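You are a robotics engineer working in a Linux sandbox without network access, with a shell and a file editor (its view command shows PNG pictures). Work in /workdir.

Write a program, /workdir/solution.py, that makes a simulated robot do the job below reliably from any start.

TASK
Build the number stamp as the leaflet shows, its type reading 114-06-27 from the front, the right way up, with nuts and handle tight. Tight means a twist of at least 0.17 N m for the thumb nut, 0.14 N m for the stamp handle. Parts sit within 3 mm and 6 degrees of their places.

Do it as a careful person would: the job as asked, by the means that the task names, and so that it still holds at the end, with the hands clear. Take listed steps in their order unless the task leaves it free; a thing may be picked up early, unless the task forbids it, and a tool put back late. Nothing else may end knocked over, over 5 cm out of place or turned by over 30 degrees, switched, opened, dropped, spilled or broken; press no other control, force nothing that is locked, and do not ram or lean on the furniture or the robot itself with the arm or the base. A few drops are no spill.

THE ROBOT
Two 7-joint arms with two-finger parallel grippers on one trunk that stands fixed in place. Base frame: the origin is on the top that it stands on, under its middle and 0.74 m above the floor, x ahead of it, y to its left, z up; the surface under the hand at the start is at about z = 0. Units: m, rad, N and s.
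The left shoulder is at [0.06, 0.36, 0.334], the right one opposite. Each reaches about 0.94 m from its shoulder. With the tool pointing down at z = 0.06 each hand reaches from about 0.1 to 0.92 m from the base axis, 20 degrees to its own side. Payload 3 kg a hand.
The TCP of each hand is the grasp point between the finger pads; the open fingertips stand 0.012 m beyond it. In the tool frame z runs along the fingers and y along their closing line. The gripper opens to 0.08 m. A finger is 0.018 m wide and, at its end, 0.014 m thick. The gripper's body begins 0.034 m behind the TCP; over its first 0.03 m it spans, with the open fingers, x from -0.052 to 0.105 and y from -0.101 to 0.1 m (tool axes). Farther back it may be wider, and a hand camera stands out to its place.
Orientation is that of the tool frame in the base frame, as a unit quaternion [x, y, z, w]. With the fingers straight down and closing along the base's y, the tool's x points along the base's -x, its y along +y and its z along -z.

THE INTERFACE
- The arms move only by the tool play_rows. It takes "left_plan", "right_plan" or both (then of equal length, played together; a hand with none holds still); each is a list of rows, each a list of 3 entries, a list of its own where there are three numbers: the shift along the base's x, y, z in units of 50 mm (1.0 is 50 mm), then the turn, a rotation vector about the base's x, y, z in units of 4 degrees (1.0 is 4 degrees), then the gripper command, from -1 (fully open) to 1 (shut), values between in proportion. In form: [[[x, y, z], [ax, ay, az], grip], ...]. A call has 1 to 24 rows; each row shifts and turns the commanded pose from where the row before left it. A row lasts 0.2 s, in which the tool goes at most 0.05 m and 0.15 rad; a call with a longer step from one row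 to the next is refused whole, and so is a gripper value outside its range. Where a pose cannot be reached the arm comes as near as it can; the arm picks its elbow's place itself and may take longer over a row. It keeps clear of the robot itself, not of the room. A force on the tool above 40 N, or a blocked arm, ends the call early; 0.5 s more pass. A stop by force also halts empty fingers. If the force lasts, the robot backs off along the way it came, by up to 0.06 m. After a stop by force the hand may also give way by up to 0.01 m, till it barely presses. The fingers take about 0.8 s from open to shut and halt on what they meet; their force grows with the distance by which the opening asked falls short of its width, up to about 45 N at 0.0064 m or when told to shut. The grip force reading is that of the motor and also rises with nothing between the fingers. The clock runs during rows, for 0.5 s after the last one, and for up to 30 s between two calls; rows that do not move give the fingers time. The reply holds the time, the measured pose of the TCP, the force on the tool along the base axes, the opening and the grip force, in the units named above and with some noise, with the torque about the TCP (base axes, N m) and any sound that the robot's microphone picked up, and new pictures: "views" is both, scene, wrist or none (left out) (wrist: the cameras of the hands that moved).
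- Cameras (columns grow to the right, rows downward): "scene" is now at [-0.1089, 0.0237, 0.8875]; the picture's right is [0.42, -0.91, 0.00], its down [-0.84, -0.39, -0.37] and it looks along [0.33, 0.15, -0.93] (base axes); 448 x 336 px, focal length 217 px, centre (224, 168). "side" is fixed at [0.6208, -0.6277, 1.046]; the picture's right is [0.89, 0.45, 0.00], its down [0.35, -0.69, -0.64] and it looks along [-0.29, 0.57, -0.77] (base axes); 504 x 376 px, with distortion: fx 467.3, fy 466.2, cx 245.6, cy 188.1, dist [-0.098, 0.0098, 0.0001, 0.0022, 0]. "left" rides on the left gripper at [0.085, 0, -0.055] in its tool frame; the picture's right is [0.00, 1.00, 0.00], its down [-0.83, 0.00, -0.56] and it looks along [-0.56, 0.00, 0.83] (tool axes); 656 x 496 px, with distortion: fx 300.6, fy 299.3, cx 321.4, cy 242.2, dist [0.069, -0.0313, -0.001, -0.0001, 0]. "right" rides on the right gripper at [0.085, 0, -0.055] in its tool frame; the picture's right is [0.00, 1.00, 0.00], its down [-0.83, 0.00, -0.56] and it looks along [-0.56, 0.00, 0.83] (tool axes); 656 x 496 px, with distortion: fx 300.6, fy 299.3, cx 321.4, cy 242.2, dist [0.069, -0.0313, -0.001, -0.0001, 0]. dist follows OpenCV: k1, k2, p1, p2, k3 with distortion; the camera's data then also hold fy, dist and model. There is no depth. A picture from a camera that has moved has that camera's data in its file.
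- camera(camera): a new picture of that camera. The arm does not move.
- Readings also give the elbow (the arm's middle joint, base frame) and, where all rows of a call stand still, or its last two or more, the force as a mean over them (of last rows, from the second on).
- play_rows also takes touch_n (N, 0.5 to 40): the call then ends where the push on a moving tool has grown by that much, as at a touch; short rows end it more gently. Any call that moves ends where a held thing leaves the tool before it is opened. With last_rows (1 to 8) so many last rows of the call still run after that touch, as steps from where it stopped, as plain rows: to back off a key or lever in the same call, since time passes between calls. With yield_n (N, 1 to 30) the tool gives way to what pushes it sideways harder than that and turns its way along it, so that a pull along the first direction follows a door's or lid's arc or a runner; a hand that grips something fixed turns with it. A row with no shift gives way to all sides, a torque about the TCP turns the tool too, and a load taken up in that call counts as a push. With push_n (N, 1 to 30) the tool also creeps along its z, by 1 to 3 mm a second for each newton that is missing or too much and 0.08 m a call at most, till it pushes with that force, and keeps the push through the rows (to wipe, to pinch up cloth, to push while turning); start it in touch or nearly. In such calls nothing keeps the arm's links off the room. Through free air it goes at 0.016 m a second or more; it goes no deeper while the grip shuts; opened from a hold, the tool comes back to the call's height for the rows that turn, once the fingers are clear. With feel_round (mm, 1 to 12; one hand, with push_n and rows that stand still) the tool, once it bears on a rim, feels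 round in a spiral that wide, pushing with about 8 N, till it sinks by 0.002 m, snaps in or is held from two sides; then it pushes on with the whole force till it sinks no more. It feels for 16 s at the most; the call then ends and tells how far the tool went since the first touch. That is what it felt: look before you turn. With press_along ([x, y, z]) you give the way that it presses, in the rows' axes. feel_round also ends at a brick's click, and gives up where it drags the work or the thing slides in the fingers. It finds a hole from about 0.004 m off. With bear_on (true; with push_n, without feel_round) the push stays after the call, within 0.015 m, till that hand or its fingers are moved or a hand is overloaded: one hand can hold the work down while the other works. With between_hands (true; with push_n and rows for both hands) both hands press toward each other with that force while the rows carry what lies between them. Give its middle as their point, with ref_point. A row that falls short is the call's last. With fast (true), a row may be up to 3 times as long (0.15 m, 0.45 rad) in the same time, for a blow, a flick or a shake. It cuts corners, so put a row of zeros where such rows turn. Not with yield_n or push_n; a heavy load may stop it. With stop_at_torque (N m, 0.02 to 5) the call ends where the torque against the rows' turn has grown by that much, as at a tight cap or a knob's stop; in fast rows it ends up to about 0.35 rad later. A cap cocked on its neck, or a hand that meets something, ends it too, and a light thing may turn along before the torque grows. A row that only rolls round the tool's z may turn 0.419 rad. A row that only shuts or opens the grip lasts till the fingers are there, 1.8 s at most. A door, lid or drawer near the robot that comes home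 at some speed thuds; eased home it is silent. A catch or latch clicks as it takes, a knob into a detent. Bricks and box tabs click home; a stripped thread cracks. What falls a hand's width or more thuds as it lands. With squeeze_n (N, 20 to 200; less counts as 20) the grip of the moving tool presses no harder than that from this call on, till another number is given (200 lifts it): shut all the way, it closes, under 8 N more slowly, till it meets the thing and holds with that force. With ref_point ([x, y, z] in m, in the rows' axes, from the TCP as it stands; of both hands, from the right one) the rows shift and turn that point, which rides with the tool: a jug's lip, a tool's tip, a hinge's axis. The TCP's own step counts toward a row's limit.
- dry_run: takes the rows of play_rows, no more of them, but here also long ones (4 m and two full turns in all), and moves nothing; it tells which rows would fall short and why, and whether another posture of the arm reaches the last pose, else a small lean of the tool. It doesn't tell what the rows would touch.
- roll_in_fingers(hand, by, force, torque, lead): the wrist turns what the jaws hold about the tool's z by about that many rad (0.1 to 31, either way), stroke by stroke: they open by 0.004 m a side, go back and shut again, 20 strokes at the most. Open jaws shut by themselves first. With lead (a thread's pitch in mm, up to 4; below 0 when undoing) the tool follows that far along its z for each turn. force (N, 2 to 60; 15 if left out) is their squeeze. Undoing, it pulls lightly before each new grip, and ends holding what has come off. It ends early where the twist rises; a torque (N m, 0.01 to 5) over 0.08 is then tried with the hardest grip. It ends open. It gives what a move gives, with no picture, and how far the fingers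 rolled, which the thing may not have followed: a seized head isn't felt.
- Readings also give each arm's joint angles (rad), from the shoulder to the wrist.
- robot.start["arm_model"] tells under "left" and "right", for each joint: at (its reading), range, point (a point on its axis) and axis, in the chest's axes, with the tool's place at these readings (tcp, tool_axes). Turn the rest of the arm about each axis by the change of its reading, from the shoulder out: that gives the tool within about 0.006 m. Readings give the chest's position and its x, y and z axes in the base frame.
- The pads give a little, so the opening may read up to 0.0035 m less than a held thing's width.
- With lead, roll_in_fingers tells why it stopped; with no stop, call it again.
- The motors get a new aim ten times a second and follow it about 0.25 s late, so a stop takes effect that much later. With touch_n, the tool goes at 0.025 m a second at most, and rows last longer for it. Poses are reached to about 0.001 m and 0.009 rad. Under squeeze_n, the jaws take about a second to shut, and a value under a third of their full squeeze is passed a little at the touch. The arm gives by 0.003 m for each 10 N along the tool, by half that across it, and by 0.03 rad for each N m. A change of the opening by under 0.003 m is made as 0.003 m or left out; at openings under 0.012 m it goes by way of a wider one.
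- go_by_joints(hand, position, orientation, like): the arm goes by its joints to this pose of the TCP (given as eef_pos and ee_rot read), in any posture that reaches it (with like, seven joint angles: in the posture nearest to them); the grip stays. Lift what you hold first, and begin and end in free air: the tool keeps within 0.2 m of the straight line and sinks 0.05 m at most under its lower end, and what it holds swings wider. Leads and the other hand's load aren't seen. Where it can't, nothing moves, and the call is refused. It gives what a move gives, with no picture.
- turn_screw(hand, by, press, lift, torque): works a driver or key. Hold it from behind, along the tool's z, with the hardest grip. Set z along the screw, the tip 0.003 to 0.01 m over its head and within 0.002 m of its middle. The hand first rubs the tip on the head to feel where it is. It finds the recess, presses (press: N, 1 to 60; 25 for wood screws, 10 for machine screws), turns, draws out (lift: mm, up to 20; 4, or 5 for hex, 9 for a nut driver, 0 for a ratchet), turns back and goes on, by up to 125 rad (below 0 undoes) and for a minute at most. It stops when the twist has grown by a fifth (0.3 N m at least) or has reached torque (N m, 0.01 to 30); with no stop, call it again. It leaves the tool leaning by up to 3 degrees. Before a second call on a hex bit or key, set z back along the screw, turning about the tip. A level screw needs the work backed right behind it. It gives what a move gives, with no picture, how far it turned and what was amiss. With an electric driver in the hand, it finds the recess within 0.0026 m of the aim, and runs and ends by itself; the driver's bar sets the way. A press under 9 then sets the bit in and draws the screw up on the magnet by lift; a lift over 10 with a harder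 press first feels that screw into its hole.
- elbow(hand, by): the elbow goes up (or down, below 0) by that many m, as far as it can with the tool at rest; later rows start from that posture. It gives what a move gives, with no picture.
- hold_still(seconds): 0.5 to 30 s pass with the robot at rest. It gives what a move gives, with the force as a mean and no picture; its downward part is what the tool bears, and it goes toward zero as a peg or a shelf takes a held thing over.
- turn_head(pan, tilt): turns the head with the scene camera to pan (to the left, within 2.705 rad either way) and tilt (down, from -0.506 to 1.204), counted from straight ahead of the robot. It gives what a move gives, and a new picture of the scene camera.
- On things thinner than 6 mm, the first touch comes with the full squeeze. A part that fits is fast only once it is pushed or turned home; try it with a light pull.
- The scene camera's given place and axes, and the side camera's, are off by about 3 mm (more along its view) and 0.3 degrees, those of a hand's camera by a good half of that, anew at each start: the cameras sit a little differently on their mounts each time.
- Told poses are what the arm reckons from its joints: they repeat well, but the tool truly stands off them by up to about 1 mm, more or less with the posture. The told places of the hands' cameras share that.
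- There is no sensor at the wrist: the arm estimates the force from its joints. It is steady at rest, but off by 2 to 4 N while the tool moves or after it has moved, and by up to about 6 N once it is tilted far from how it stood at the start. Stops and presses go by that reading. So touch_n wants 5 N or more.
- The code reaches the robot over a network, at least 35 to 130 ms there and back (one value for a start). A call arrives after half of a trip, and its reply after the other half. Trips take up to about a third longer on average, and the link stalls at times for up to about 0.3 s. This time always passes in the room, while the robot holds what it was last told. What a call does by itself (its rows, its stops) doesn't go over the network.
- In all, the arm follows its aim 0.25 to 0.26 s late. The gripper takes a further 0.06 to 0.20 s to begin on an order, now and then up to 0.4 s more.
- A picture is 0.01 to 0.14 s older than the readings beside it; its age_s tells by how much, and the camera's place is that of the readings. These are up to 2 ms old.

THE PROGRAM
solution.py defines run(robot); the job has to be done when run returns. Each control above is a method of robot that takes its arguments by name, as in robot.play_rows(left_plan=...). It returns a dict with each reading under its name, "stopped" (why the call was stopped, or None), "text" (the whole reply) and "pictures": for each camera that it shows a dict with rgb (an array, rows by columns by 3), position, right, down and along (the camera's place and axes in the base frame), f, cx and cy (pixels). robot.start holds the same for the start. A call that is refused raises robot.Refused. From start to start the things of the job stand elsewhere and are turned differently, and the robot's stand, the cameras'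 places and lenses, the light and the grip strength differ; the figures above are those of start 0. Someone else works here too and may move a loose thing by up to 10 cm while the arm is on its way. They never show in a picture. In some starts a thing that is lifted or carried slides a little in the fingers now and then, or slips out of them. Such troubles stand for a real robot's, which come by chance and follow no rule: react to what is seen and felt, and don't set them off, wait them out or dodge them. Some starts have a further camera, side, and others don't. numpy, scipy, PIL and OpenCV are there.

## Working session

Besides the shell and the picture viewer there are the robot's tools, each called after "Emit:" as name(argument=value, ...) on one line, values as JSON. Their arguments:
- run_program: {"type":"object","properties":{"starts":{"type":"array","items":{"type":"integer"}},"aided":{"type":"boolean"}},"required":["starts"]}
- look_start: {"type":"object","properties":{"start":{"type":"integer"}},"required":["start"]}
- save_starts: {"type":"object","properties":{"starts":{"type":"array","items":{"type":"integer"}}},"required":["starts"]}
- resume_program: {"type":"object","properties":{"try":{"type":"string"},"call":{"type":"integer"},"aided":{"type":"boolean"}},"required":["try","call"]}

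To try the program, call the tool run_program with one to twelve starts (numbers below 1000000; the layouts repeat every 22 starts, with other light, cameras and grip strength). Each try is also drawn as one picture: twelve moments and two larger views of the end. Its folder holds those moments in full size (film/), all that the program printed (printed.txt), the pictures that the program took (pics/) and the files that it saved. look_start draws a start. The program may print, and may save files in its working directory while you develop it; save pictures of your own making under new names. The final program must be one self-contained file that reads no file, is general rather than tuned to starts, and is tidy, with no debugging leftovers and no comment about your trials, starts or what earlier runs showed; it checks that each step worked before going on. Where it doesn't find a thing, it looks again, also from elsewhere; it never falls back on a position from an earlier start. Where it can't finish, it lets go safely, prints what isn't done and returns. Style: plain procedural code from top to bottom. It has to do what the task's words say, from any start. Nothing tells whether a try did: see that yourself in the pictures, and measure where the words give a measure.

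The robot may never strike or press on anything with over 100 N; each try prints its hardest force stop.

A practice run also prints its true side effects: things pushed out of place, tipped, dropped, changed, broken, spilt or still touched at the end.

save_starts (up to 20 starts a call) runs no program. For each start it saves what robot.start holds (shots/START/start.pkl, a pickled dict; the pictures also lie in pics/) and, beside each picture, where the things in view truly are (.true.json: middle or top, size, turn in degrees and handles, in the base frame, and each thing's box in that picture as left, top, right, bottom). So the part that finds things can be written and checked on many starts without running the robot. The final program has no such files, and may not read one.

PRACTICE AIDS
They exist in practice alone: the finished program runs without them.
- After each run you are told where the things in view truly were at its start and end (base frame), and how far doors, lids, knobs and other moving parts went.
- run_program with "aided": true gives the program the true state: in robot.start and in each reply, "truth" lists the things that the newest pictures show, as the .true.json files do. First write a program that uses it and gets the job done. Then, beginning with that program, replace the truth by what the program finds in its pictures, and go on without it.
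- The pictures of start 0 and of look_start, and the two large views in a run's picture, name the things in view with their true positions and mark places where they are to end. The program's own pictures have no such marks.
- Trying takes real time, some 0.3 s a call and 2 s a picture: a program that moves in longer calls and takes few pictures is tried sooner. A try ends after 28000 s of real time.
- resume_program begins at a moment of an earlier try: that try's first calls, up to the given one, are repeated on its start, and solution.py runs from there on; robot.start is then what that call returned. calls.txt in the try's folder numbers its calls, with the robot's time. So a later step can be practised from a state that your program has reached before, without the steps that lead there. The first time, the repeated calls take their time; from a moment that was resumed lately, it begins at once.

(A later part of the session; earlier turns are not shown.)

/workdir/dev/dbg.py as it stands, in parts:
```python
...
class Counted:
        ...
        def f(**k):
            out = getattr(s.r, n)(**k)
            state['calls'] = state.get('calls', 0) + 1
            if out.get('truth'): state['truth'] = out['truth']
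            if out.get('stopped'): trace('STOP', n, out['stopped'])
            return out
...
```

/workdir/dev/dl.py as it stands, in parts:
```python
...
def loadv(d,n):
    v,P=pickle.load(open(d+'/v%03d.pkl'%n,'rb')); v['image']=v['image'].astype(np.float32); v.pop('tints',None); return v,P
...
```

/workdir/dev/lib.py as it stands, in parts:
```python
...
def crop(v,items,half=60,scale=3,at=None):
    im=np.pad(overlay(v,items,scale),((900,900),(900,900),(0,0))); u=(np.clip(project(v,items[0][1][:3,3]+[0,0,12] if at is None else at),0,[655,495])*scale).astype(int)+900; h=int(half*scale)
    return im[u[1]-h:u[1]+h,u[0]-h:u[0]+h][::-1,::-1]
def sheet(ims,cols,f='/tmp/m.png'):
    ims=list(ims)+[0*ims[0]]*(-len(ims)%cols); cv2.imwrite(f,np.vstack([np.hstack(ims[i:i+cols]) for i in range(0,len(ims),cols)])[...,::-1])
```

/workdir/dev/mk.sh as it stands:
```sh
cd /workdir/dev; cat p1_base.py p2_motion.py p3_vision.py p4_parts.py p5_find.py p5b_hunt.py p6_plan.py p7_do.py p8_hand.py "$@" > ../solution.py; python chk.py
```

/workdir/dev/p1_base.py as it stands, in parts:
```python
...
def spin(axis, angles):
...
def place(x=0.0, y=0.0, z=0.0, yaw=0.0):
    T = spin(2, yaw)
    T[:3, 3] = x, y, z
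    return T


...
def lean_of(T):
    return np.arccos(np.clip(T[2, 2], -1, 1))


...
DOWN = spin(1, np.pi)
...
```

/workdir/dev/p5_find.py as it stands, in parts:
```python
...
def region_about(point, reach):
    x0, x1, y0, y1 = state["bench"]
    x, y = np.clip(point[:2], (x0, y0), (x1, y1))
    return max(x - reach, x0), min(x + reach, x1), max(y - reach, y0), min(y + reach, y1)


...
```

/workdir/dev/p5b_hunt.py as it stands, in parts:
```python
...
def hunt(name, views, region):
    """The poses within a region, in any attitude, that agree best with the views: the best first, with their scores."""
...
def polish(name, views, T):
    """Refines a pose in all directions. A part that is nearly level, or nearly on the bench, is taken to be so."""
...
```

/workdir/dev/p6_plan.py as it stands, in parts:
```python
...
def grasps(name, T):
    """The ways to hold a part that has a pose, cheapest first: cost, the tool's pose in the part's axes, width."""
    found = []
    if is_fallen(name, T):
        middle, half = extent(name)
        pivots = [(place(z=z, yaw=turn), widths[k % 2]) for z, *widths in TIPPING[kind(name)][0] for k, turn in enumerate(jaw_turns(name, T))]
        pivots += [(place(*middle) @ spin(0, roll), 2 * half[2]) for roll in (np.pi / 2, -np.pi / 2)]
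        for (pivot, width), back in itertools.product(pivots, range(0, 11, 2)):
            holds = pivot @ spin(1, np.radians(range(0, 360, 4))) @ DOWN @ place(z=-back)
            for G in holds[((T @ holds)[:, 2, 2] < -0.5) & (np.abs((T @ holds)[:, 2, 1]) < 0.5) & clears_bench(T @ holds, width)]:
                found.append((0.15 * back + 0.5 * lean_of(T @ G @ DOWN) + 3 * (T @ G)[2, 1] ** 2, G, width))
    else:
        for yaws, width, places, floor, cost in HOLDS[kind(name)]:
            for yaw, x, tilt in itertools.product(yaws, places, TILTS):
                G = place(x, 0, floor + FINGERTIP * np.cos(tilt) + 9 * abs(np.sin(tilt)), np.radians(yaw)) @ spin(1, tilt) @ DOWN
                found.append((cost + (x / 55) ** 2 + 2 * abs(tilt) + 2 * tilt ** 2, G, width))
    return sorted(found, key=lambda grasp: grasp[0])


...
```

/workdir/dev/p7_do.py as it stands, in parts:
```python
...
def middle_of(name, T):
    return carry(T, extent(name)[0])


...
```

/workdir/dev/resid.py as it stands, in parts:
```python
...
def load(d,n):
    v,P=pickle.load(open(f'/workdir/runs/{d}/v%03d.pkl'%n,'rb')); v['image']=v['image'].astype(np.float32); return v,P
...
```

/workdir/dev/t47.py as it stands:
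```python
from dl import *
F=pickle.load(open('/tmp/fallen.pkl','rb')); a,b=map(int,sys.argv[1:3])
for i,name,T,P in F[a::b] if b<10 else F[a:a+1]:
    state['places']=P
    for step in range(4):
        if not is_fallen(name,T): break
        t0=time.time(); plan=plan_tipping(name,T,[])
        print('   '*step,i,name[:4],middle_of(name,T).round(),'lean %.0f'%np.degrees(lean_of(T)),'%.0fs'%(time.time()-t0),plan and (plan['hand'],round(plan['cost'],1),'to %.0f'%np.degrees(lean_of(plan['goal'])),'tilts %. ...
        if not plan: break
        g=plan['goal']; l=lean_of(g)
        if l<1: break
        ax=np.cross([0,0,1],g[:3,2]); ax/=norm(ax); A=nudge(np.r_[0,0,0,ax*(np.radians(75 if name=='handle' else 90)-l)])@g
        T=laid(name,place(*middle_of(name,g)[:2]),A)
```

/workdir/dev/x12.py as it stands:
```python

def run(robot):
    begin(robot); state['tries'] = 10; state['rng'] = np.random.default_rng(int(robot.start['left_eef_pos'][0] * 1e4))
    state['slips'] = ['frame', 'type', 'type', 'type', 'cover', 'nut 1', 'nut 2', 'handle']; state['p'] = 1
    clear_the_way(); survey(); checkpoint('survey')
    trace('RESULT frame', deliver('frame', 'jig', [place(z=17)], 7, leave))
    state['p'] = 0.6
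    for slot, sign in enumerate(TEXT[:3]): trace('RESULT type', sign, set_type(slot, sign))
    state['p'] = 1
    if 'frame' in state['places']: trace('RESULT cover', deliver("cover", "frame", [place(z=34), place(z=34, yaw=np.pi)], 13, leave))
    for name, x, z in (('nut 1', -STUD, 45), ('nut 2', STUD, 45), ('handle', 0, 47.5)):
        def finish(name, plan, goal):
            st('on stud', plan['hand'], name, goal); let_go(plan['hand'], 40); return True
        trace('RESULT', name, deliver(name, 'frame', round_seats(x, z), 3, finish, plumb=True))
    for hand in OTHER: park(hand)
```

View /tmp/m.png

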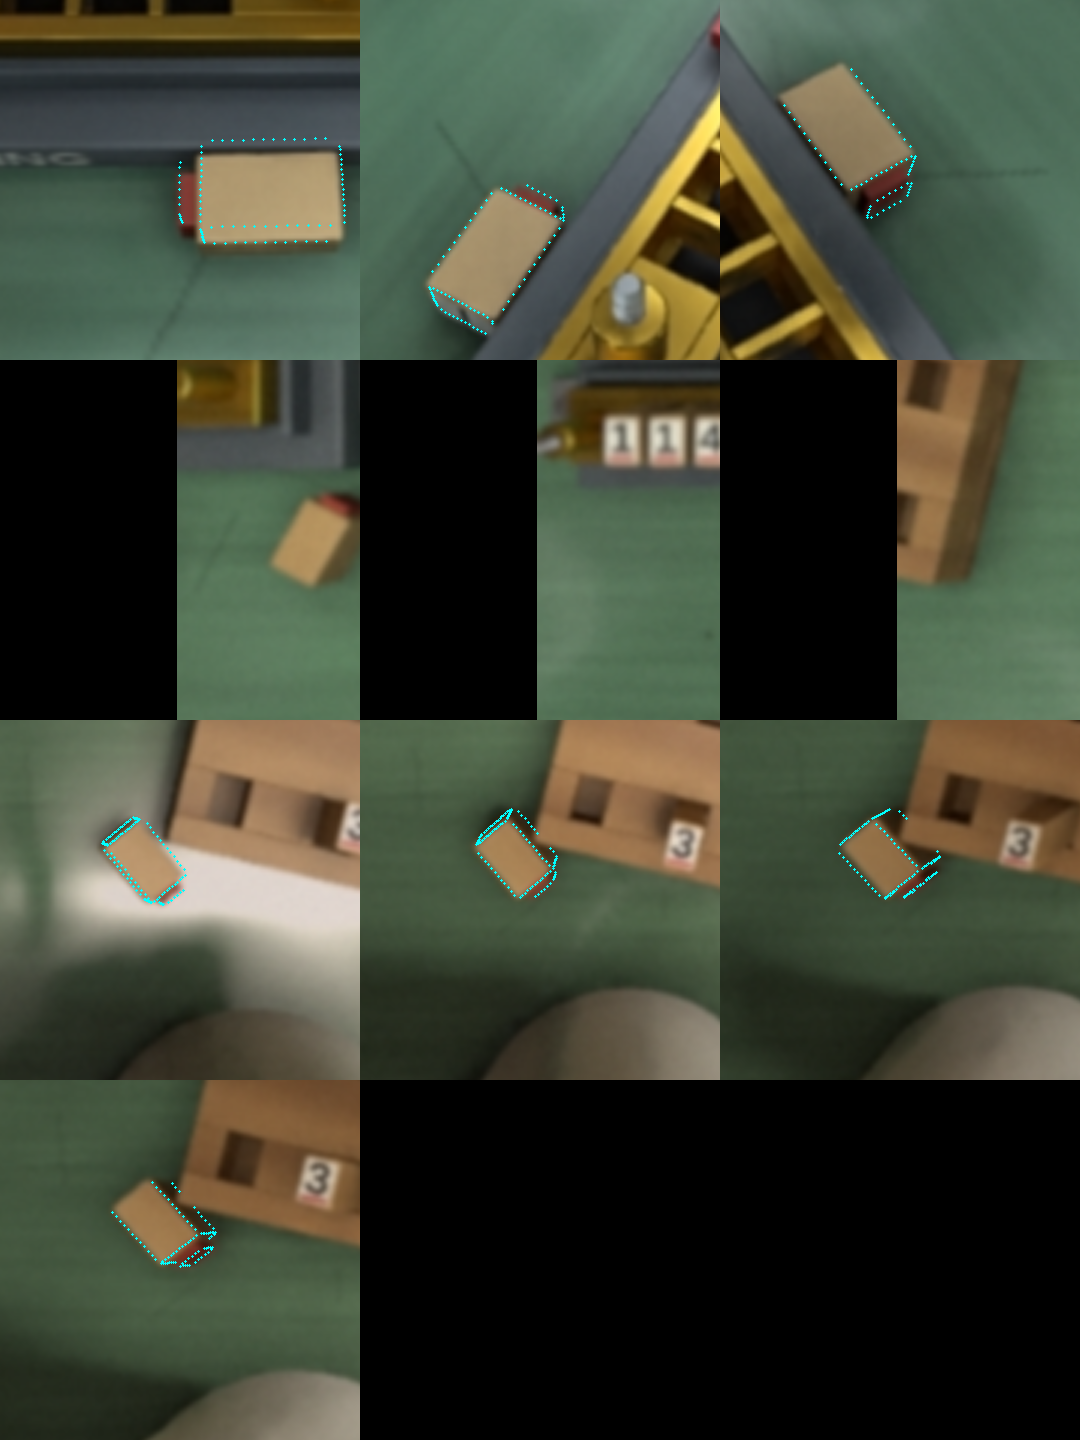

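```bash
cd /workdir/dev; python - <<'E'
s=open('p6_plan.py').read()
s=s.replace('''        pivots += [(place(*middle) @ spin(0, roll), 2 * half[2]) for roll in (np.pi / 2, -np.pi / 2)]
''','''        pivots += [(place(*middle + T[:3, :3].T @ np.cross(T[:3, 2], [0, 0, aside])) @ spin(0, roll), 2 * half[2])
                   for roll in (np.pi / 2, -np.pi / 2) for aside in (0, 4, -4)]
''')
s=s.replace('''found.append((0.15 * back + 0.5 * lean_of(T @ G @ DOWN) + 3 * (T @ G)[2, 1] ** 2, G, width))''','''found.append((0.15 * (back + norm(pivot[:2, 3])) + 0.5 * lean_of(T @ G @ DOWN) + 3 * (T @ G)[2, 1] ** 2, G, width))''')
open('p6_plan.py','w').write(s)
E
python - <<'E'
import pickle
F=pickle.load(open('/tmp/fallen.pkl','rb')); print([k for k,f in enumerate(F) if f[0]==13])
E
python t47.py 14 99; sh mk.sh p9_job.py dbg.py x12.py; cat tr.sh sm.sh
```

```text
[14]
 13 type [ 201. -183.    8.] lean 89 7s ('left', np.float64(3.0), 'to 90', 'tilts 4 6', array([-10.,  -5.,  18.]), np.float64(36.0), np.float64(52.0), 0)
    13 type [ 360. -100.    7.] lean 90 3s ('right', np.float64(2.5), 'to 8', 'tilts 18 64', array([-8.,  0., 31.]), 20, 36, 0)
d=${1:-$(ls -dt /workdir/runs/* | head -1)}; case $d in /*) ;; *) d=/workdir/runs/$d;; esac; echo $d
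grep -v -e 'STOP play_rows stopped in row.*changed by as much' -e 'travel True' -e '] find' -e '] type' $d/trace.txt | sed -e 's/left joints allow[^/]*//; s/right joints allow[^/]*//; s/the force on the tool changed by as much as was asked.*/TOUCH/; s/  */ /g; s/\[ /[/g; s/ \]/]/g'
for r in "$@"; do sh /workdir/dev/tr.sh $r | grep -e runs/ -e '=====.*relay' -e 'screwed.*False' -e RESULT -e '] no ' -e 'STOP' -e HELD -e LOST -e 'slid?' -e 'seated.*False' -e 'bad grip' -e felt | grep -v -e 'torque asked' -e 'it sank' | cut -c1-${W:-170}; done
```

Emit:
run_program(starts=[4,7,9], aided=true)

```text
start 4: the program crashed; ended at 785 s after 332 calls; force stops 0; side effects: none; picture: runs/032_start4/film.png
truly, at the start (base frame, m): stamp frame middle [0.082, -0.208, 0.023], turned -35.0 degrees; number type middle [0.254, 0.225, 0.023], turned -64.0 degrees; number type middle [0.325, 0.208, 0.023], turned -64.0 degrees; number type middle [0.244, 0.118, 0.023], turned -64.0 degrees; dash type middle [0.285, 0.291, 0.023], turned -64.0 degrees; number type middle [0.184, 0.242, 0.023], turned -64.0 degrees; number type middle [0.294, 0.142, 0.023], turned -64.0 degrees; dash type middle [0.224, 0.159, 0.023], turned -64.0 degrees; number type middle [0.305, 0.249, 0.023], turned -64.0 degrees; number type middle [0.234, 0.266, 0.023], turned -64.0 degrees; stamp cover middle [0.362, -0.14, 0.008], turned -99.0 degrees; thumb nut middle [0.397, -0.309, 0.008], turned -58.0 degrees; thumb nut middle [0.394, -0.429, 0.008], turned 145.0 degrees; stamp handle middle [0.26, -0.522, 0.018], turned 29.0 degrees; stamp leaflet middle [0.555, 0.017, 0.133], turned -78.0 degrees; spare type middle [0.345, 0.166, 0.023], turned -64.0 degrees
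truly, at the end (base frame, m): stamp frame middle [0.158, -0.098, 0.009], turned -77.0 degrees; number type middle [0.254, 0.225, 0.023], turned -64.0 degrees; number type middle [0.325, 0.208, 0.023], turned -64.0 degrees; number type middle [0.244, 0.118, 0.023], turned -64.0 degrees; dash type middle [0.285, 0.291, 0.023], turned -64.0 degrees; number type middle [0.184, 0.242, 0.023], turned -64.0 degrees; number type middle [0.294, 0.142, 0.023], turned -64.0 degrees; dash type middle [0.224, 0.159, 0.023], turned -64.0 degrees; number type middle [0.305, 0.249, 0.023], turned -64.0 degrees; number type middle [0.234, 0.266, 0.023], turned -64.0 degrees; stamp cover middle [0.362, -0.14, 0.008], turned -99.0 degrees; thumb nut middle [0.397, -0.309, 0.008], turned -58.0 degrees; thumb nut middle [0.394, -0.429, 0.008], turned 145.0 degrees; stamp handle middle [0.26, -0.522, 0.018], turned 29.0 degrees; cover rest middle [0.29, -0.39, 0.006], turned -90.0 degrees; spare type middle [0.204, 0.201, 0.023], turned -64.0 degrees
Traceback (most recent call last):
  File "solution.py", line 1899, in run
    for slot, sign in enumerate(TEXT[:3]): trace('RESULT type', sign, set_type(slot, sign))
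                                                                      ~~~~~~~~^^^^^^^^^^^^
  File "solution.py", line 1787, in set_type
    if names and deliver(names[0], "frame", [place(PITCH * (slot - 4), 0, -2)], 17, leave):
                 ~~~~~~~^^^^^^^^^^^^^^^^^^^^^^^^^^^^^^^^^^^^^^^^^^^^^^^^^^^^^^^^^^^^^^^^^^
  File "solution.py", line 1677, in deliver
    T, plan = state["places"][name], plan_step(name, [state["places"][host] @ seat for seat in seats], barred, plumb)
                                                      ~~~~~~~~~~~~~~~^^^^^^
KeyError: 'frame'

start 7: the program crashed; ended at 495 s after 186 calls; force stops 0; side effects: none; picture: runs/032_start7/film.png
truly, at the start (base frame, m): stamp frame middle [0.448, -0.515, 0.023], turned 86.0 degrees; number type middle [0.184, 0.172, 0.023], turned -77.0 degrees; number type middle [0.249, 0.14, 0.023], turned -77.0 degrees; number type middle [0.15, 0.07, 0.023], turned -77.0 degrees; dash type middle [0.228, 0.23, 0.023], turned -77.0 degrees; number type middle [0.119, 0.204, 0.023], turned -77.0 degrees; number type middle [0.205, 0.083, 0.023], turned -77.0 degrees; dash type middle [0.14, 0.115, 0.023], turned -77.0 degrees; number type middle [0.239, 0.185, 0.023], turned -77.0 degrees; number type middle [0.174, 0.217, 0.023], turned -77.0 degrees; stamp cover middle [0.405, -0.154, 0.008], turned -117.0 degrees; thumb nut middle [0.343, -0.216, 0.008], turned -101.0 degrees; thumb nut middle [0.28, -0.251, 0.008], turned -87.0 degrees; stamp handle middle [0.376, -0.351, 0.018], turned -63.0 degrees; stamp leaflet middle [0.6, -0.124, 0.133], turned -88.0 degrees; cover rest middle [0.29, -0.39, 0.006], turned -90.0 degrees
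truly, at the end (base frame, m): stamp frame middle [0.377, -0.438, 0.023], turned 132.0 degrees; number type middle [0.184, 0.172, 0.023], turned -77.0 degrees; number type middle [0.249, 0.14, 0.023], turned -77.0 degrees; number type middle [0.15, 0.07, 0.023], turned -77.0 degrees; dash type middle [0.228, 0.23, 0.023], turned -77.0 degrees; number type middle [0.119, 0.204, 0.023], turned -77.0 degrees; number type middle [0.205, 0.083, 0.023], turned -77.0 degrees; dash type middle [0.14, 0.115, 0.023], turned -77.0 degrees; number type middle [0.239, 0.185, 0.023], turned -77.0 degrees; number type middle [0.174, 0.217, 0.023], turned -77.0 degrees; stamp cover middle [0.405, -0.154, 0.008], turned -117.0 degrees; thumb nut middle [0.343, -0.216, 0.008], turned -101.0 degrees; thumb nut middle [0.28, -0.251, 0.008], turned -87.0 degrees; stamp handle middle [0.308, -0.235, 0.013], turned -11.0 degrees; cover rest middle [0.29, -0.39, 0.006], turned -90.0 degrees; stamp leaflet middle [0.6, -0.124, 0.133], turned -88.0 degrees
Traceback (most recent call last):
  File "solution.py", line 1899, in run
    for slot, sign in enumerate(TEXT[:3]): trace('RESULT type', sign, set_type(slot, sign))
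                                                                      ~~~~~~~~^^^^^^^^^^^^
  File "solution.py", line 1787, in set_type
    if names and deliver(names[0], "frame", [place(PITCH * (slot - 4), 0, -2)], 17, leave):
                 ~~~~~~~^^^^^^^^^^^^^^^^^^^^^^^^^^^^^^^^^^^^^^^^^^^^^^^^^^^^^^^^^^^^^^^^^^
  File "solution.py", line 1677, in deliver
    T, plan = state["places"][name], plan_step(name, [state["places"][host] @ seat for seat in seats], barred, plumb)
                                                      ~~~~~~~~~~~~~~~^^^^^^
KeyError: 'frame'

start 9: the program crashed; ended at 668 s after 255 calls; force stops 0; side effects: none; picture: runs/032_start9/film.png
truly, at the start (base frame, m): stamp frame middle [0.214, -0.198, 0.023], turned -85.0 degrees; number type middle [0.359, 0.384, 0.023], turned -93.0 degrees; number type middle [0.413, 0.335, 0.023], turned -93.0 degrees; number type middle [0.298, 0.296, 0.023], turned -93.0 degrees; dash type middle [0.418, 0.427, 0.023], turned -93.0 degrees; number type middle [0.306, 0.433, 0.023], turned -93.0 degrees; number type middle [0.354, 0.293, 0.023], turned -93.0 degrees; dash type middle [0.301, 0.341, 0.023], turned -93.0 degrees; number type middle [0.415, 0.381, 0.023], turned -93.0 degrees; number type middle [0.362, 0.43, 0.023], turned -93.0 degrees; stamp cover middle [0.14, -0.162, 0.008], turned -85.0 degrees; thumb nut middle [0.38, -0.021, 0.008], turned -94.0 degrees; thumb nut middle [0.374, -0.177, 0.008], turned -102.0 degrees; stamp handle middle [0.408, -0.314, 0.018], turned 101.0 degrees; stamp leaflet middle [0.578, 0.077, 0.133], turned -94.0 degrees; spare type middle [0.303, 0.387, 0.023], turned -93.0 degrees
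truly, at the end (base frame, m): stamp frame middle [0.282, -0.049, 0.032], turned -115.0 degrees; number type middle [0.359, 0.384, 0.023], turned -93.0 degrees; number type middle [0.413, 0.335, 0.023], turned -93.0 degrees; number type middle [0.298, 0.296, 0.023], turned -93.0 degrees; dash type middle [0.418, 0.427, 0.023], turned -93.0 degrees; number type middle [0.306, 0.433, 0.023], turned -93.0 degrees; number type middle [0.354, 0.293, 0.023], turned -93.0 degrees; dash type middle [0.301, 0.341, 0.023], turned -93.0 degrees; number type middle [0.415, 0.381, 0.023], turned -93.0 degrees; number type middle [0.362, 0.43, 0.023], turned -93.0 degrees; stamp cover middle [0.14, -0.162, 0.008], turned -85.0 degrees; thumb nut middle [0.38, -0.021, 0.008], turned -94.0 degrees; thumb nut middle [0.374, -0.177, 0.008], turned -102.0 degrees; stamp handle middle [0.408, -0.314, 0.018], turned 101.0 degrees; cover rest middle [0.29, -0.19, 0.006], turned -90.0 degrees; stamp leaflet middle [0.578, 0.077, 0.133], turned -94.0 degrees
Traceback (most recent call last):
  File "solution.py", line 1899, in run
    for slot, sign in enumerate(TEXT[:3]): trace('RESULT type', sign, set_type(slot, sign))
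                                                                      ~~~~~~~~^^^^^^^^^^^^
  File "solution.py", line 1787, in set_type
    if names and deliver(names[0], "frame", [place(PITCH * (slot - 4), 0, -2)], 17, leave):
                 ~~~~~~~^^^^^^^^^^^^^^^^^^^^^^^^^^^^^^^^^^^^^^^^^^^^^^^^^^^^^^^^^^^^^^^^^^
  File "solution.py", line 1677, in deliver
    T, plan = state["places"][name], plan_step(name, [state["places"][host] @ seat for seat in seats], barred, plumb)
                                                      ~~~~~~~~~~~~~~~^^^^^^
KeyError: 'frame'
```

```bash
cd /workdir/dev; for s in 4 7 9; do sh tr.sh 032_start$s | cut -c1-230 | head -50; done
```

```text
/workdir/runs/032_start4
[4 6] refused right [-0.01 -0.4 -0.01 2.45 -0. 1.09 -0.02] [0. -0.9 0. 1.9 0. 1.7 -0.3] [480. -370. 346.] [310. -360. 722.] it found no way there; nothing moved
[6 9] refused left [0.3 -0.22 0.19 2.28 0.05 1.08 0.46] [0. -0.9 0. 1.9 0. 1.7 -0.3] [480. 134. 345.] [310. 360. 722.] it found no way there; nothing moved
[15 20] mount left [-0.73 -2.08 0.45] 0.9648448
[30 37] mount right [-1.01 1.31 1.72] 0.98512024
[37 56] refused left [-1.15 0.2 1.19 2.59 -0.46 1.74 1.1] [-1.56 1.2 1.7 2.9 -1.24 1.33 1.02] [267. 424. 188.] [306. 236. 138.] it found no way there; nothing moved
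[38 58] refused left [-1.34 0.65 1.45 2.75 -0.82 1.5 1.03] [-1.56 1.2 1.7 2.9 -1.24 1.33 1.02] [263. 358. 107.] [306. 236. 138.] it found no way there; nothing moved
[39 59] refused left [-1.45 0.88 1.58 2.83 -1. 1.38 1.01] [-1.56 1.2 1.7 2.9 -1.24 1.33 1.02] [277. 297. 103.] [306. 236. 138.] it found no way there; nothing moved
[41 61] refused left [-1.7 0.76 1.89 2.94 -0.95 0.94 0.83] [-1.52 1.26 1.69 3.01 -1.22 1.3 1.43] [306. 236. 139.] [246. 204. 136.] it found no way there; nothing moved
[41 61] refused left [-1.7 0.76 1.89 2.94 -0.95 0.94 0.83] [-1.61 1.01 1.79 2.98 -1.09 1.12 1.13] [306. 236. 139.] [277. 222. 139.] it found no way there; nothing moved
[43 62] refused left [-1.73 0.76 1.96 3.01 -0.88 0.9 0.98] [-1.52 1.26 1.69 3.01 -1.22 1.3 1.43] [277. 223. 139.] [246. 204. 136.] it found no way there; nothing moved
[43 62] refused left [-1.73 0.76 1.96 3.01 -0.88 0.9 0.98] [-1.63 1.01 1.83 3.01 -1.05 1.1 1.21] [277. 223. 139.] [262. 215. 142.] it found no way there; nothing moved
[45 63] refused left [-1.74 0.78 2. 3.03 -0.85 0.9 1.06] [-1.52 1.26 1.69 3.01 -1.22 1.3 1.43] [264. 216. 142.] [246. 204. 136.] it found no way there; nothing moved
[46 63] refused left [-1.74 0.78 2. 3.03 -0.85 0.9 1.06] [-1.69 0.99 1.96 3.02 -0.93 1.1 1.18] [264. 216. 142.] [259. 213. 161.] it found no way there; nothing moved
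[48 65] refused left [-1.77 0.87 2.06 3.04 -0.82 0.99 1.09] [-1.52 1.26 1.69 3.01 -1.22 1.3 1.43] [259. 213. 160.] [246. 204. 136.] it found no way there; nothing moved
[49 65] refused left [-1.77 0.87 2.06 3.04 -0.82 0.99 1.09] [-1.58 1.21 1.84 3.01 -1.07 1.28 1.36] [259. 213. 160.] [249. 206. 162.] it found no way there; nothing moved
[55 75] CHECKPOINT survey
[55 75] ===== frame None drag right 3.94 [0.98 -0. -0.17 -100. -0. -1. 0. 0. -0.17 0. -0.98 20.88] 48 48 [84.32 -202.76 0.]
[57 110] refused left [1.08 -0.27 -0.58 2.38 -0.9 0.62 0.21] [0. -0.9 0. 1.9 0. 1.7 -0.3] [553. 130. 367.] [310. 360. 722.] it found no way there; nothing moved
[62 118] colour frame 0.23
[67 124] at grasp [-0.54 0.11 -0.88] [-0.29 -0.27 -0.25]
[86 139] ===== frame None direct left 0.81 [-1. 0. 0. -25. 0. 1. 0. 0. -0. 0. -1. 19.5] 48 48 [119.27 -153.19 -0.39]
[87 142] refused right [0.04 -0.18 -0.13 2.71 -0.55 0.85 0.34] [0. -0.9 0. 1.9 0. 1.7 -0.3] [414. -437. 177.] [310. -360. 722.] it found no way there; nothing moved
[95 152] colour frame 0.55
[100 157] at grasp [0.33 0.01 -0.35] [0.24 0.21 0.18]
[105 163] LOST (let slip) frame [244.15 -101.34 67.6]
[108 168] refused left [1.04 -0.12 0.1 2.63 0.15 0.45 -0.56] [0. -0.9 0. 1.9 0. 1.7 -0.3] [251. -61. 211.] [310. 360. 722.] it found no way there; nothing moved
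[117 181] hunt frame 0 [23, 24, 25] [(1.5, array([154., -101., 12.]))]
[126 204] inspect frame [26, 27, 28, 29] 1.48 0.53 [150.05 -102.52 18.17] 116.75 0 TRUE (array([158., -98., 9.]), 125)
[126 204] no plan frame [-0.23 0.44 -0.87 173.12 0.97 0.1 -0.2 -97.15 -0. -0.89 -0.45 22.27]
[132 244] hunt frame 0 [30, 31, 32] [(1.41, array([156., -130., 23.]))]
[143 271] inspect frame [33, 34, 35, 36] 1.52 0.54 [146.93 -101.55 21.52] 110.45 0 TRUE (array([158., -98., 9.]), 125)
[143 271] no plan frame [-0.24 0.33 -0.91 170.24 0.97 0.11 -0.21 -95.88 0.02 -0.94 -0.35 23.]
[150 314] hunt frame 0 [37, 38, 39] [(1.65, array([150., -105., 19.]))]
[160 335] inspect frame [40, 41, 42, 43] 1.46 0.55 [148.44 -96.56 18.57] 117.47 0 TRUE (array([158., -98., 9.]), 125)
[160 335] no plan frame [-0.23 0.45 -0.86 171.46 0.97 0.11 -0.2 -91.18 0. -0.89 -0.46 22.97]
[166 376] hunt frame 0 [44, 45, 46] [(1.44, array([176., -110., 17.]))]
[176 399] inspect frame [47, 48, 49, 50] 1.47 0.38 [151.32 -100.38 14.05] 114.49 0 TRUE (array([158., -98., 9.]), 125)
[192 423] hunt frame 1 [51, 52, 53, 54, 55, 56, 57] [(1.29, array([152., -99., 20.]))]
[203 450] inspect frame [58, 59, 60, 61] 1.44 0.5 [147.21 -100.82 20.73] 109.9 0 TRUE (array([158., -98., 9.]), 125)
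[203 450] no plan frame [-0.23 0.33 -0.92 170.55 0.97 0.09 -0.21 -95.21 0.02 -0.94 -0.34 21.98]
[209 491] hunt frame 0 [62, 63, 64] [(1.45, array([155., -110., 13.]))]
[218 510] inspect frame [65, 66, 67, 68] 1.7 0.4 [159.86 -113.23 10.26] 122.51 0 TRUE (array([158., -98., 9.]), 125)
[233 531] hunt frame 1 [69, 70, 71, 72, 73, 74, 75] [(1.19, array([147., -92., 17.]))]
[244 556] inspect frame [76, 77, 78, 79] 1.45 0.49 [147.95 -105.08 21.12] 110.51 0 TRUE (array([158., -98., 9.]), 125)
[244 556] no plan frame [-0.22 0.35 -0.91 171.34 0.97 0.06 -0.22 -99.72 -0.02 -0.94 -0.35 22.63]
[246 588] no route right [0.3 -0.82 1.2 3.01 1.18 1.03 0.42] [-2.83 0.9 -1.82 3.01 1.01 0.94 -1.49]
[250 594] hunt frame 0 [80, 81, 82] [(1.63, array([152., -102., 13.]))]
[258 610] inspect frame [83, 84, 85, 86] 1.89 0.56 [156.95 -98.78 10.02] 123.05 0 TRUE (array([158., -98., 9.]), 125)
[258 610] no plan frame [0.23 -0.53 -0.82 172. -0.97 -0.13 -0.19 -95.23 -0. 0.84 -0.55 28.43]
/workdir/runs/032_start7
[13 17] mount left [-0.16 0.56 1.71] 0.99682575
[28 34] mount right [-0.26 0.37 -0.96] 0.98979783
[39 58] CHECKPOINT survey
[39 58] ===== frame None direct right 1.19 [1. -0. -0. 0. -0. -1. 0. 0. -0. 0. -1. 19.5] 48 48 [440.78 -515.22 0.]
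[47 74] colour frame 0.44
[52 78] at grasp [0.21 -0.34 -0.4] [-0.01 -0.16 0.06]
[57 85] LOST (let slip) frame [400.72 -424.6 82.9]
[66 101] hunt frame 0 [20, 21, 22] [(1.77, array([376., -438., 23.]))]
[74 120] inspect frame [23, 24, 25, 26] 1.55 0.78 [376.23 -437.8 23.] 91.62 0 TRUE (array([377., -438., 23.]), 90)
[74 120] no plan frame [-0.67 0.02 -0.74 393.44 0.74 0.02 -0.67 -422.26 0. -1. -0.03 16.65]
[80 148] hunt frame 0 [27, 28, 29] [(1.74, array([376., -438., 23.]))]
[88 166] inspect frame [30, 31, 32, 33] 1.61 0.81 [376.15 -437.95 23.12] 90.57 0 TRUE (array([377., -438., 23.]), 90)
[88 166] no plan frame [-0.67 0.01 -0.74 393.28 0.74 0.01 -0.67 -422.49 0. -1. -0.01 16.35]
[94 194] hunt frame 0 [34, 35, 36] [(1.62, array([376., -438., 23.]))]
[102 212] inspect frame [37, 38, 39, 40] 1.68 0.8 [376.09 -437.6 22.87] 91.44 0 TRUE (array([377., -438., 23.]), 90)
[102 212] no plan frame [-0.67 0.02 -0.74 393.3 0.74 0.02 -0.67 -422.1 0. -1. -0.03 16.45]
[108 240] hunt frame 0 [41, 42, 43] [(1.67, array([376., -438., 24.]))]
[116 259] inspect frame [44, 45, 46, 47] 1.68 0.81 [376.26 -437.85 23.15] 90.98 0 TRUE (array([377., -438., 23.]), 90)
[116 259] no plan frame [-0.67 0.01 -0.74 393.41 0.74 0.01 -0.67 -422.35 0. -1. -0.02 16.55]
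[122 286] hunt frame 0 [48, 49, 50] [(1.64, array([377., -438., 23.]))]
[130 306] inspect frame [51, 52, 53, 54] 1.45 0.73 [376.26 -437.66 22.65] 93.32 0 TRUE (array([377., -438., 23.]), 90)
[130 306] no plan frame [-0.67 0.04 -0.74 393.63 0.74 0.04 -0.67 -422.03 -0. -1. -0.06 17.]
[136 334] hunt frame 0 [55, 56, 57] [(1.65, array([378., -438., 23.]))]
[144 352] inspect frame [58, 59, 60, 61] 1.62 0.8 [376.12 -437.91 23.] 90.98 0 TRUE (array([377., -438., 23.]), 90)
[144 352] no plan frame [-0.67 0.01 -0.74 393.28 0.74 0.01 -0.67 -422.42 0. -1. -0.02 16.39]
[150 381] hunt frame 0 [62, 63, 64] [(1.7, array([377., -438., 24.]))]
[158 400] inspect frame [65, 66, 67, 68] 1.67 0.75 [376.29 -437.83 23.2] 90.86 0 TRUE (array([377., -438., 23.]), 90)
[158 400] no plan frame [-0.67 0.01 -0.74 393.44 0.74 0.01 -0.67 -422.34 0. -1. -0.02 16.55]
[164 429] hunt frame 0 [69, 70, 71] [(1.65, array([377., -439., 23.]))]
[172 447] inspect frame [72, 73, 74, 75] 1.71 0.8 [376.35 -437.78 23.01] 91.13 0 TRUE (array([377., -438., 23.]), 90)
[172 447] no plan frame [-0.67 0.01 -0.74 393.52 0.74 0.01 -0.67 -422.27 0. -1. -0.02 16.46]
[178 476] hunt frame 0 [76, 77, 78] [(1.53, array([377., -435., 21.]))]
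[186 494] inspect frame [79, 80, 81, 82] 1.54 0.7 [376.24 -437.89 22.91] 93.68 0 TRUE (array([377., -438., 23.]), 90)
[186 494] no plan frame [-0.67 0.04 -0.74 393.58 0.74 0.05 -0.67 -422.18 0. -1. -0.06 17.4]
[186 494] RESULT frame False
/workdir/runs/032_start9
[4 6] refused left [-0.33 -0.42 0. 2.47 0. 1.09 -0.33] [0. -0.9 0. 1.9 0. 1.7 -0.3] [450. 494. 345.] [310. 360. 722.] it found no way there; nothing moved
[6 9] refused right [0.48 -0.09 0.15 2.14 0.02 1.09 0.62] [0. -0.9 0. 1.9 0. 1.7 -0.3] [480. -52. 345.] [310. -360. 722.] it found no way there; nothing moved
[15 20] mount left [2.39 -0.1 -1.76] 0.98203003
[30 36] mount right [-0.01 -0.66 0.14] 0.9842036
[40 57] CHECKPOINT survey
[40 57] ===== frame None direct left 1.2 [-1. 0. 0. 0. 0. 1. 0. 0. -0. 0. -1. 19.5] 48 48 [220.73 -197.02 0.]
[45 65] colour frame 0.43
[50 69] at grasp [0.02 0.63 0.5] [0.09 -0.24 0.08]
[55 75] LOST (let slip) frame [257.4 -46.9 69.9]
[64 93] hunt frame 0 [20, 21, 22] [(1.23, array([273., -64., 35.]))]
[72 113] inspect frame [23, 24, 25, 26] 1.26 0.5 [280.09 -47.87 32.02] 29.83 0 TRUE (array([282., -49., 32.]), 38)
[87 136] hunt frame 1 [27, 28, 29, 30, 31, 32, 33] [(0.93, array([273., -45., 33.]))]
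[95 156] inspect frame [34, 35, 36, 37] 1.39 0.9 [281.93 -49.15 32.4] 37.88 0 TRUE (array([282., -49., 32.]), 38)
[95 156] no plan frame [-0.42 0.72 0.56 274.11 -0.91 -0.33 -0.26 -45.57 0. -0.61 0.79 9.95]
[101 188] hunt frame 0 [38, 39, 40] [(1.26, array([273., -46., 28.]))]
[109 209] inspect frame [41, 42, 43, 44] 1.52 0.85 [281.96 -49.06 32.39] 37.58 0 TRUE (array([282., -49., 32.]), 38)
[109 209] no plan frame [-0.42 0.72 0.55 274.25 -0.91 -0.33 -0.25 -45.54 0. -0.61 0.79 9.89]
[115 241] hunt frame 0 [45, 46, 47] [(1.28, array([279., -48., 35.]))]
[123 261] inspect frame [48, 49, 50, 51] 1.55 0.86 [282.03 -49.11 32.5] 37.9 0 TRUE (array([282., -49., 32.]), 38)
[123 261] no plan frame [-0.42 0.72 0.56 274.2 -0.91 -0.33 -0.26 -45.54 0. -0.61 0.79 10.05]
[129 294] hunt frame 0 [52, 53, 54] [(1.32, array([279., -48., 31.]))]
[137 315] inspect frame [55, 56, 57, 58] 1.91 0.86 [281.8 -49.04 32.4] 37.64 0 TRUE (array([282., -49., 32.]), 38)
[137 315] no plan frame [-0.42 0.72 0.55 274.07 -0.91 -0.33 -0.26 -45.5 0. -0.61 0.79 9.91]
[143 347] hunt frame 0 [59, 60, 61] [(1.57, array([281., -48., 33.]))]
[151 368] inspect frame [62, 63, 64, 65] 1.35 0.49 [278.81 -47.41 34.73] 29.93 0 TRUE (array([282., -49., 32.]), 38)
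[166 390] hunt frame 1 [66, 67, 68, 69, 70, 71, 72] [(0.85, array([273., -45., 36.]))]
[174 412] inspect frame [73, 74, 75, 76] 1.33 0.5 [278.76 -47.78 35.19] 34.5 0 TRUE (array([282., -49., 32.]), 38)
[174 412] no plan frame [-0.38 0.77 0.51 272.32 -0.92 -0.3 -0.24 -44.39 -0.03 -0.57 0.82 12.28]
[180 448] hunt frame 0 [77, 78, 79] [(1.24, array([279., -46., 35.]))]
[188 468] inspect frame [80, 81, 82, 83] 1.4 0.91 [282. -48.83 32.31] 37.75 0 TRUE (array([282., -49., 32.]), 38)
[188 468] no plan frame [-0.42 0.72 0.56 274.25 -0.91 -0.33 -0.26 -45.23 -0. -0.61 0.79 9.84]
[194 503] hunt frame 0 [84, 85, 86] [(1.62, array([282., -49., 34.]))]
[202 523] inspect frame [87, 88, 89, 90] 1.38 0.41 [291.42 -53.63 32.28] 37.97 0 TRUE (array([282., -49., 32.]), 38)
[217 544] hunt frame 1 [91, 92, 93, 94, 95, 96, 97] [(0.9, array([274., -46., 33.]))]
[225 563] inspect frame [98, 99, 100, 101] 1.32 0.6 [281.61 -49.18 34.1] 35.79 0 TRUE (array([282., -49., 32.]), 38)
[225 563] no plan frame [-0.42 0.74 0.52 274.73 -0.91 -0.33 -0.26 -45.56 -0.02 -0.58 0.81 11.35]
[231 595] hunt frame 0 [102, 103, 104] [(1.38, array([280., -49., 35.]))]
[239 616] inspect frame [105, 106, 107, 108] 1.42 0.86 [281.82 -49.09 32.28] 37.74 0 TRUE (array([282., -49., 32.]), 38)
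[239 616] no plan frame [-0.42 0.72 0.56 274.07 -0.91 -0.33 -0.26 -45.5 -0. -0.61 0.79 9.81]
[245 648] hunt frame 0 [109, 110, 111] [(1.26, array([289., -52., 30.]))]
[253 668] inspect frame [112, 113, 114, 115] 1.3 0.75 [289.46 -32.79 32.41] 38.06 0 TRUE (array([282., -49., 32.]), 38)
[253 668] no plan frame [-0.42 0.71 0.56 281.58 -0.91 -0.33 -0.26 -29.17 0. -0.62 0.79 9.99]
[253 668] RESULT frame False
```

```bash
cd /workdir/dev; cat > t49.py <<'E'
from dl import *
ims=[]
for d,ns in (('032_start4',[26,27,28,29]),('032_start7',[23,24,25,26]),('032_start9',[23,24,25,26])):
    d='/workdir/runs/'+d; vs=[loadv(d,n)[0] for n in ns]; state['places']=loadv(d,ns[0])[1]; state['bench']=BENCH
    t=[t for v in vs for t in v['truth'] if 'frame' in t['name']][0]; c=np.array(t['centre'])*1000
    sc,T=hunt('frame',vs,region_about(c,130))[0]; T,met=polish('frame',vs,T); print(t,sc,met,middle_of('frame',T),np.degrees(lean_of(T)))
    for v in vs[:3]: ims.append(crop(v,[('frame',T)],130,2,at=c))
sheet(ims,3)
E
python t49.py
```

```text
{'name': 'stamp frame', 'centre': [0.158, -0.098, 0.009], 'size': [0.228, 0.046, 0.046], 'yaw': -77.0, 'tilt': 125, 'foot_top_z': [-0.023, 0.041]} 1.3647182018624184 0.5765597 [ 149.82 -105.96   20.09] 116.6061816301145
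{'name': 'stamp frame', 'centre': [0.377, -0.438, 0.023], 'size': [0.228, 0.046, 0.046], 'yaw': 132.0, 'tilt': 90, 'foot_top_z': [0.0, 0.046]} 1.6554620933578343 0.7785218 [ 376.23 -437.8    23.03] 91.51739719532748
{'name': 'stamp frame', 'centre': [0.282, -0.049, 0.032], 'size': [0.228, 0.046, 0.046], 'yaw': -115.0, 'tilt': 38, 'foot_top_z': [0.0, 0.065]} 1.2560157235905838 0.45778716 [276.07 -45.75  31.3 ] 17.408840172465457
```

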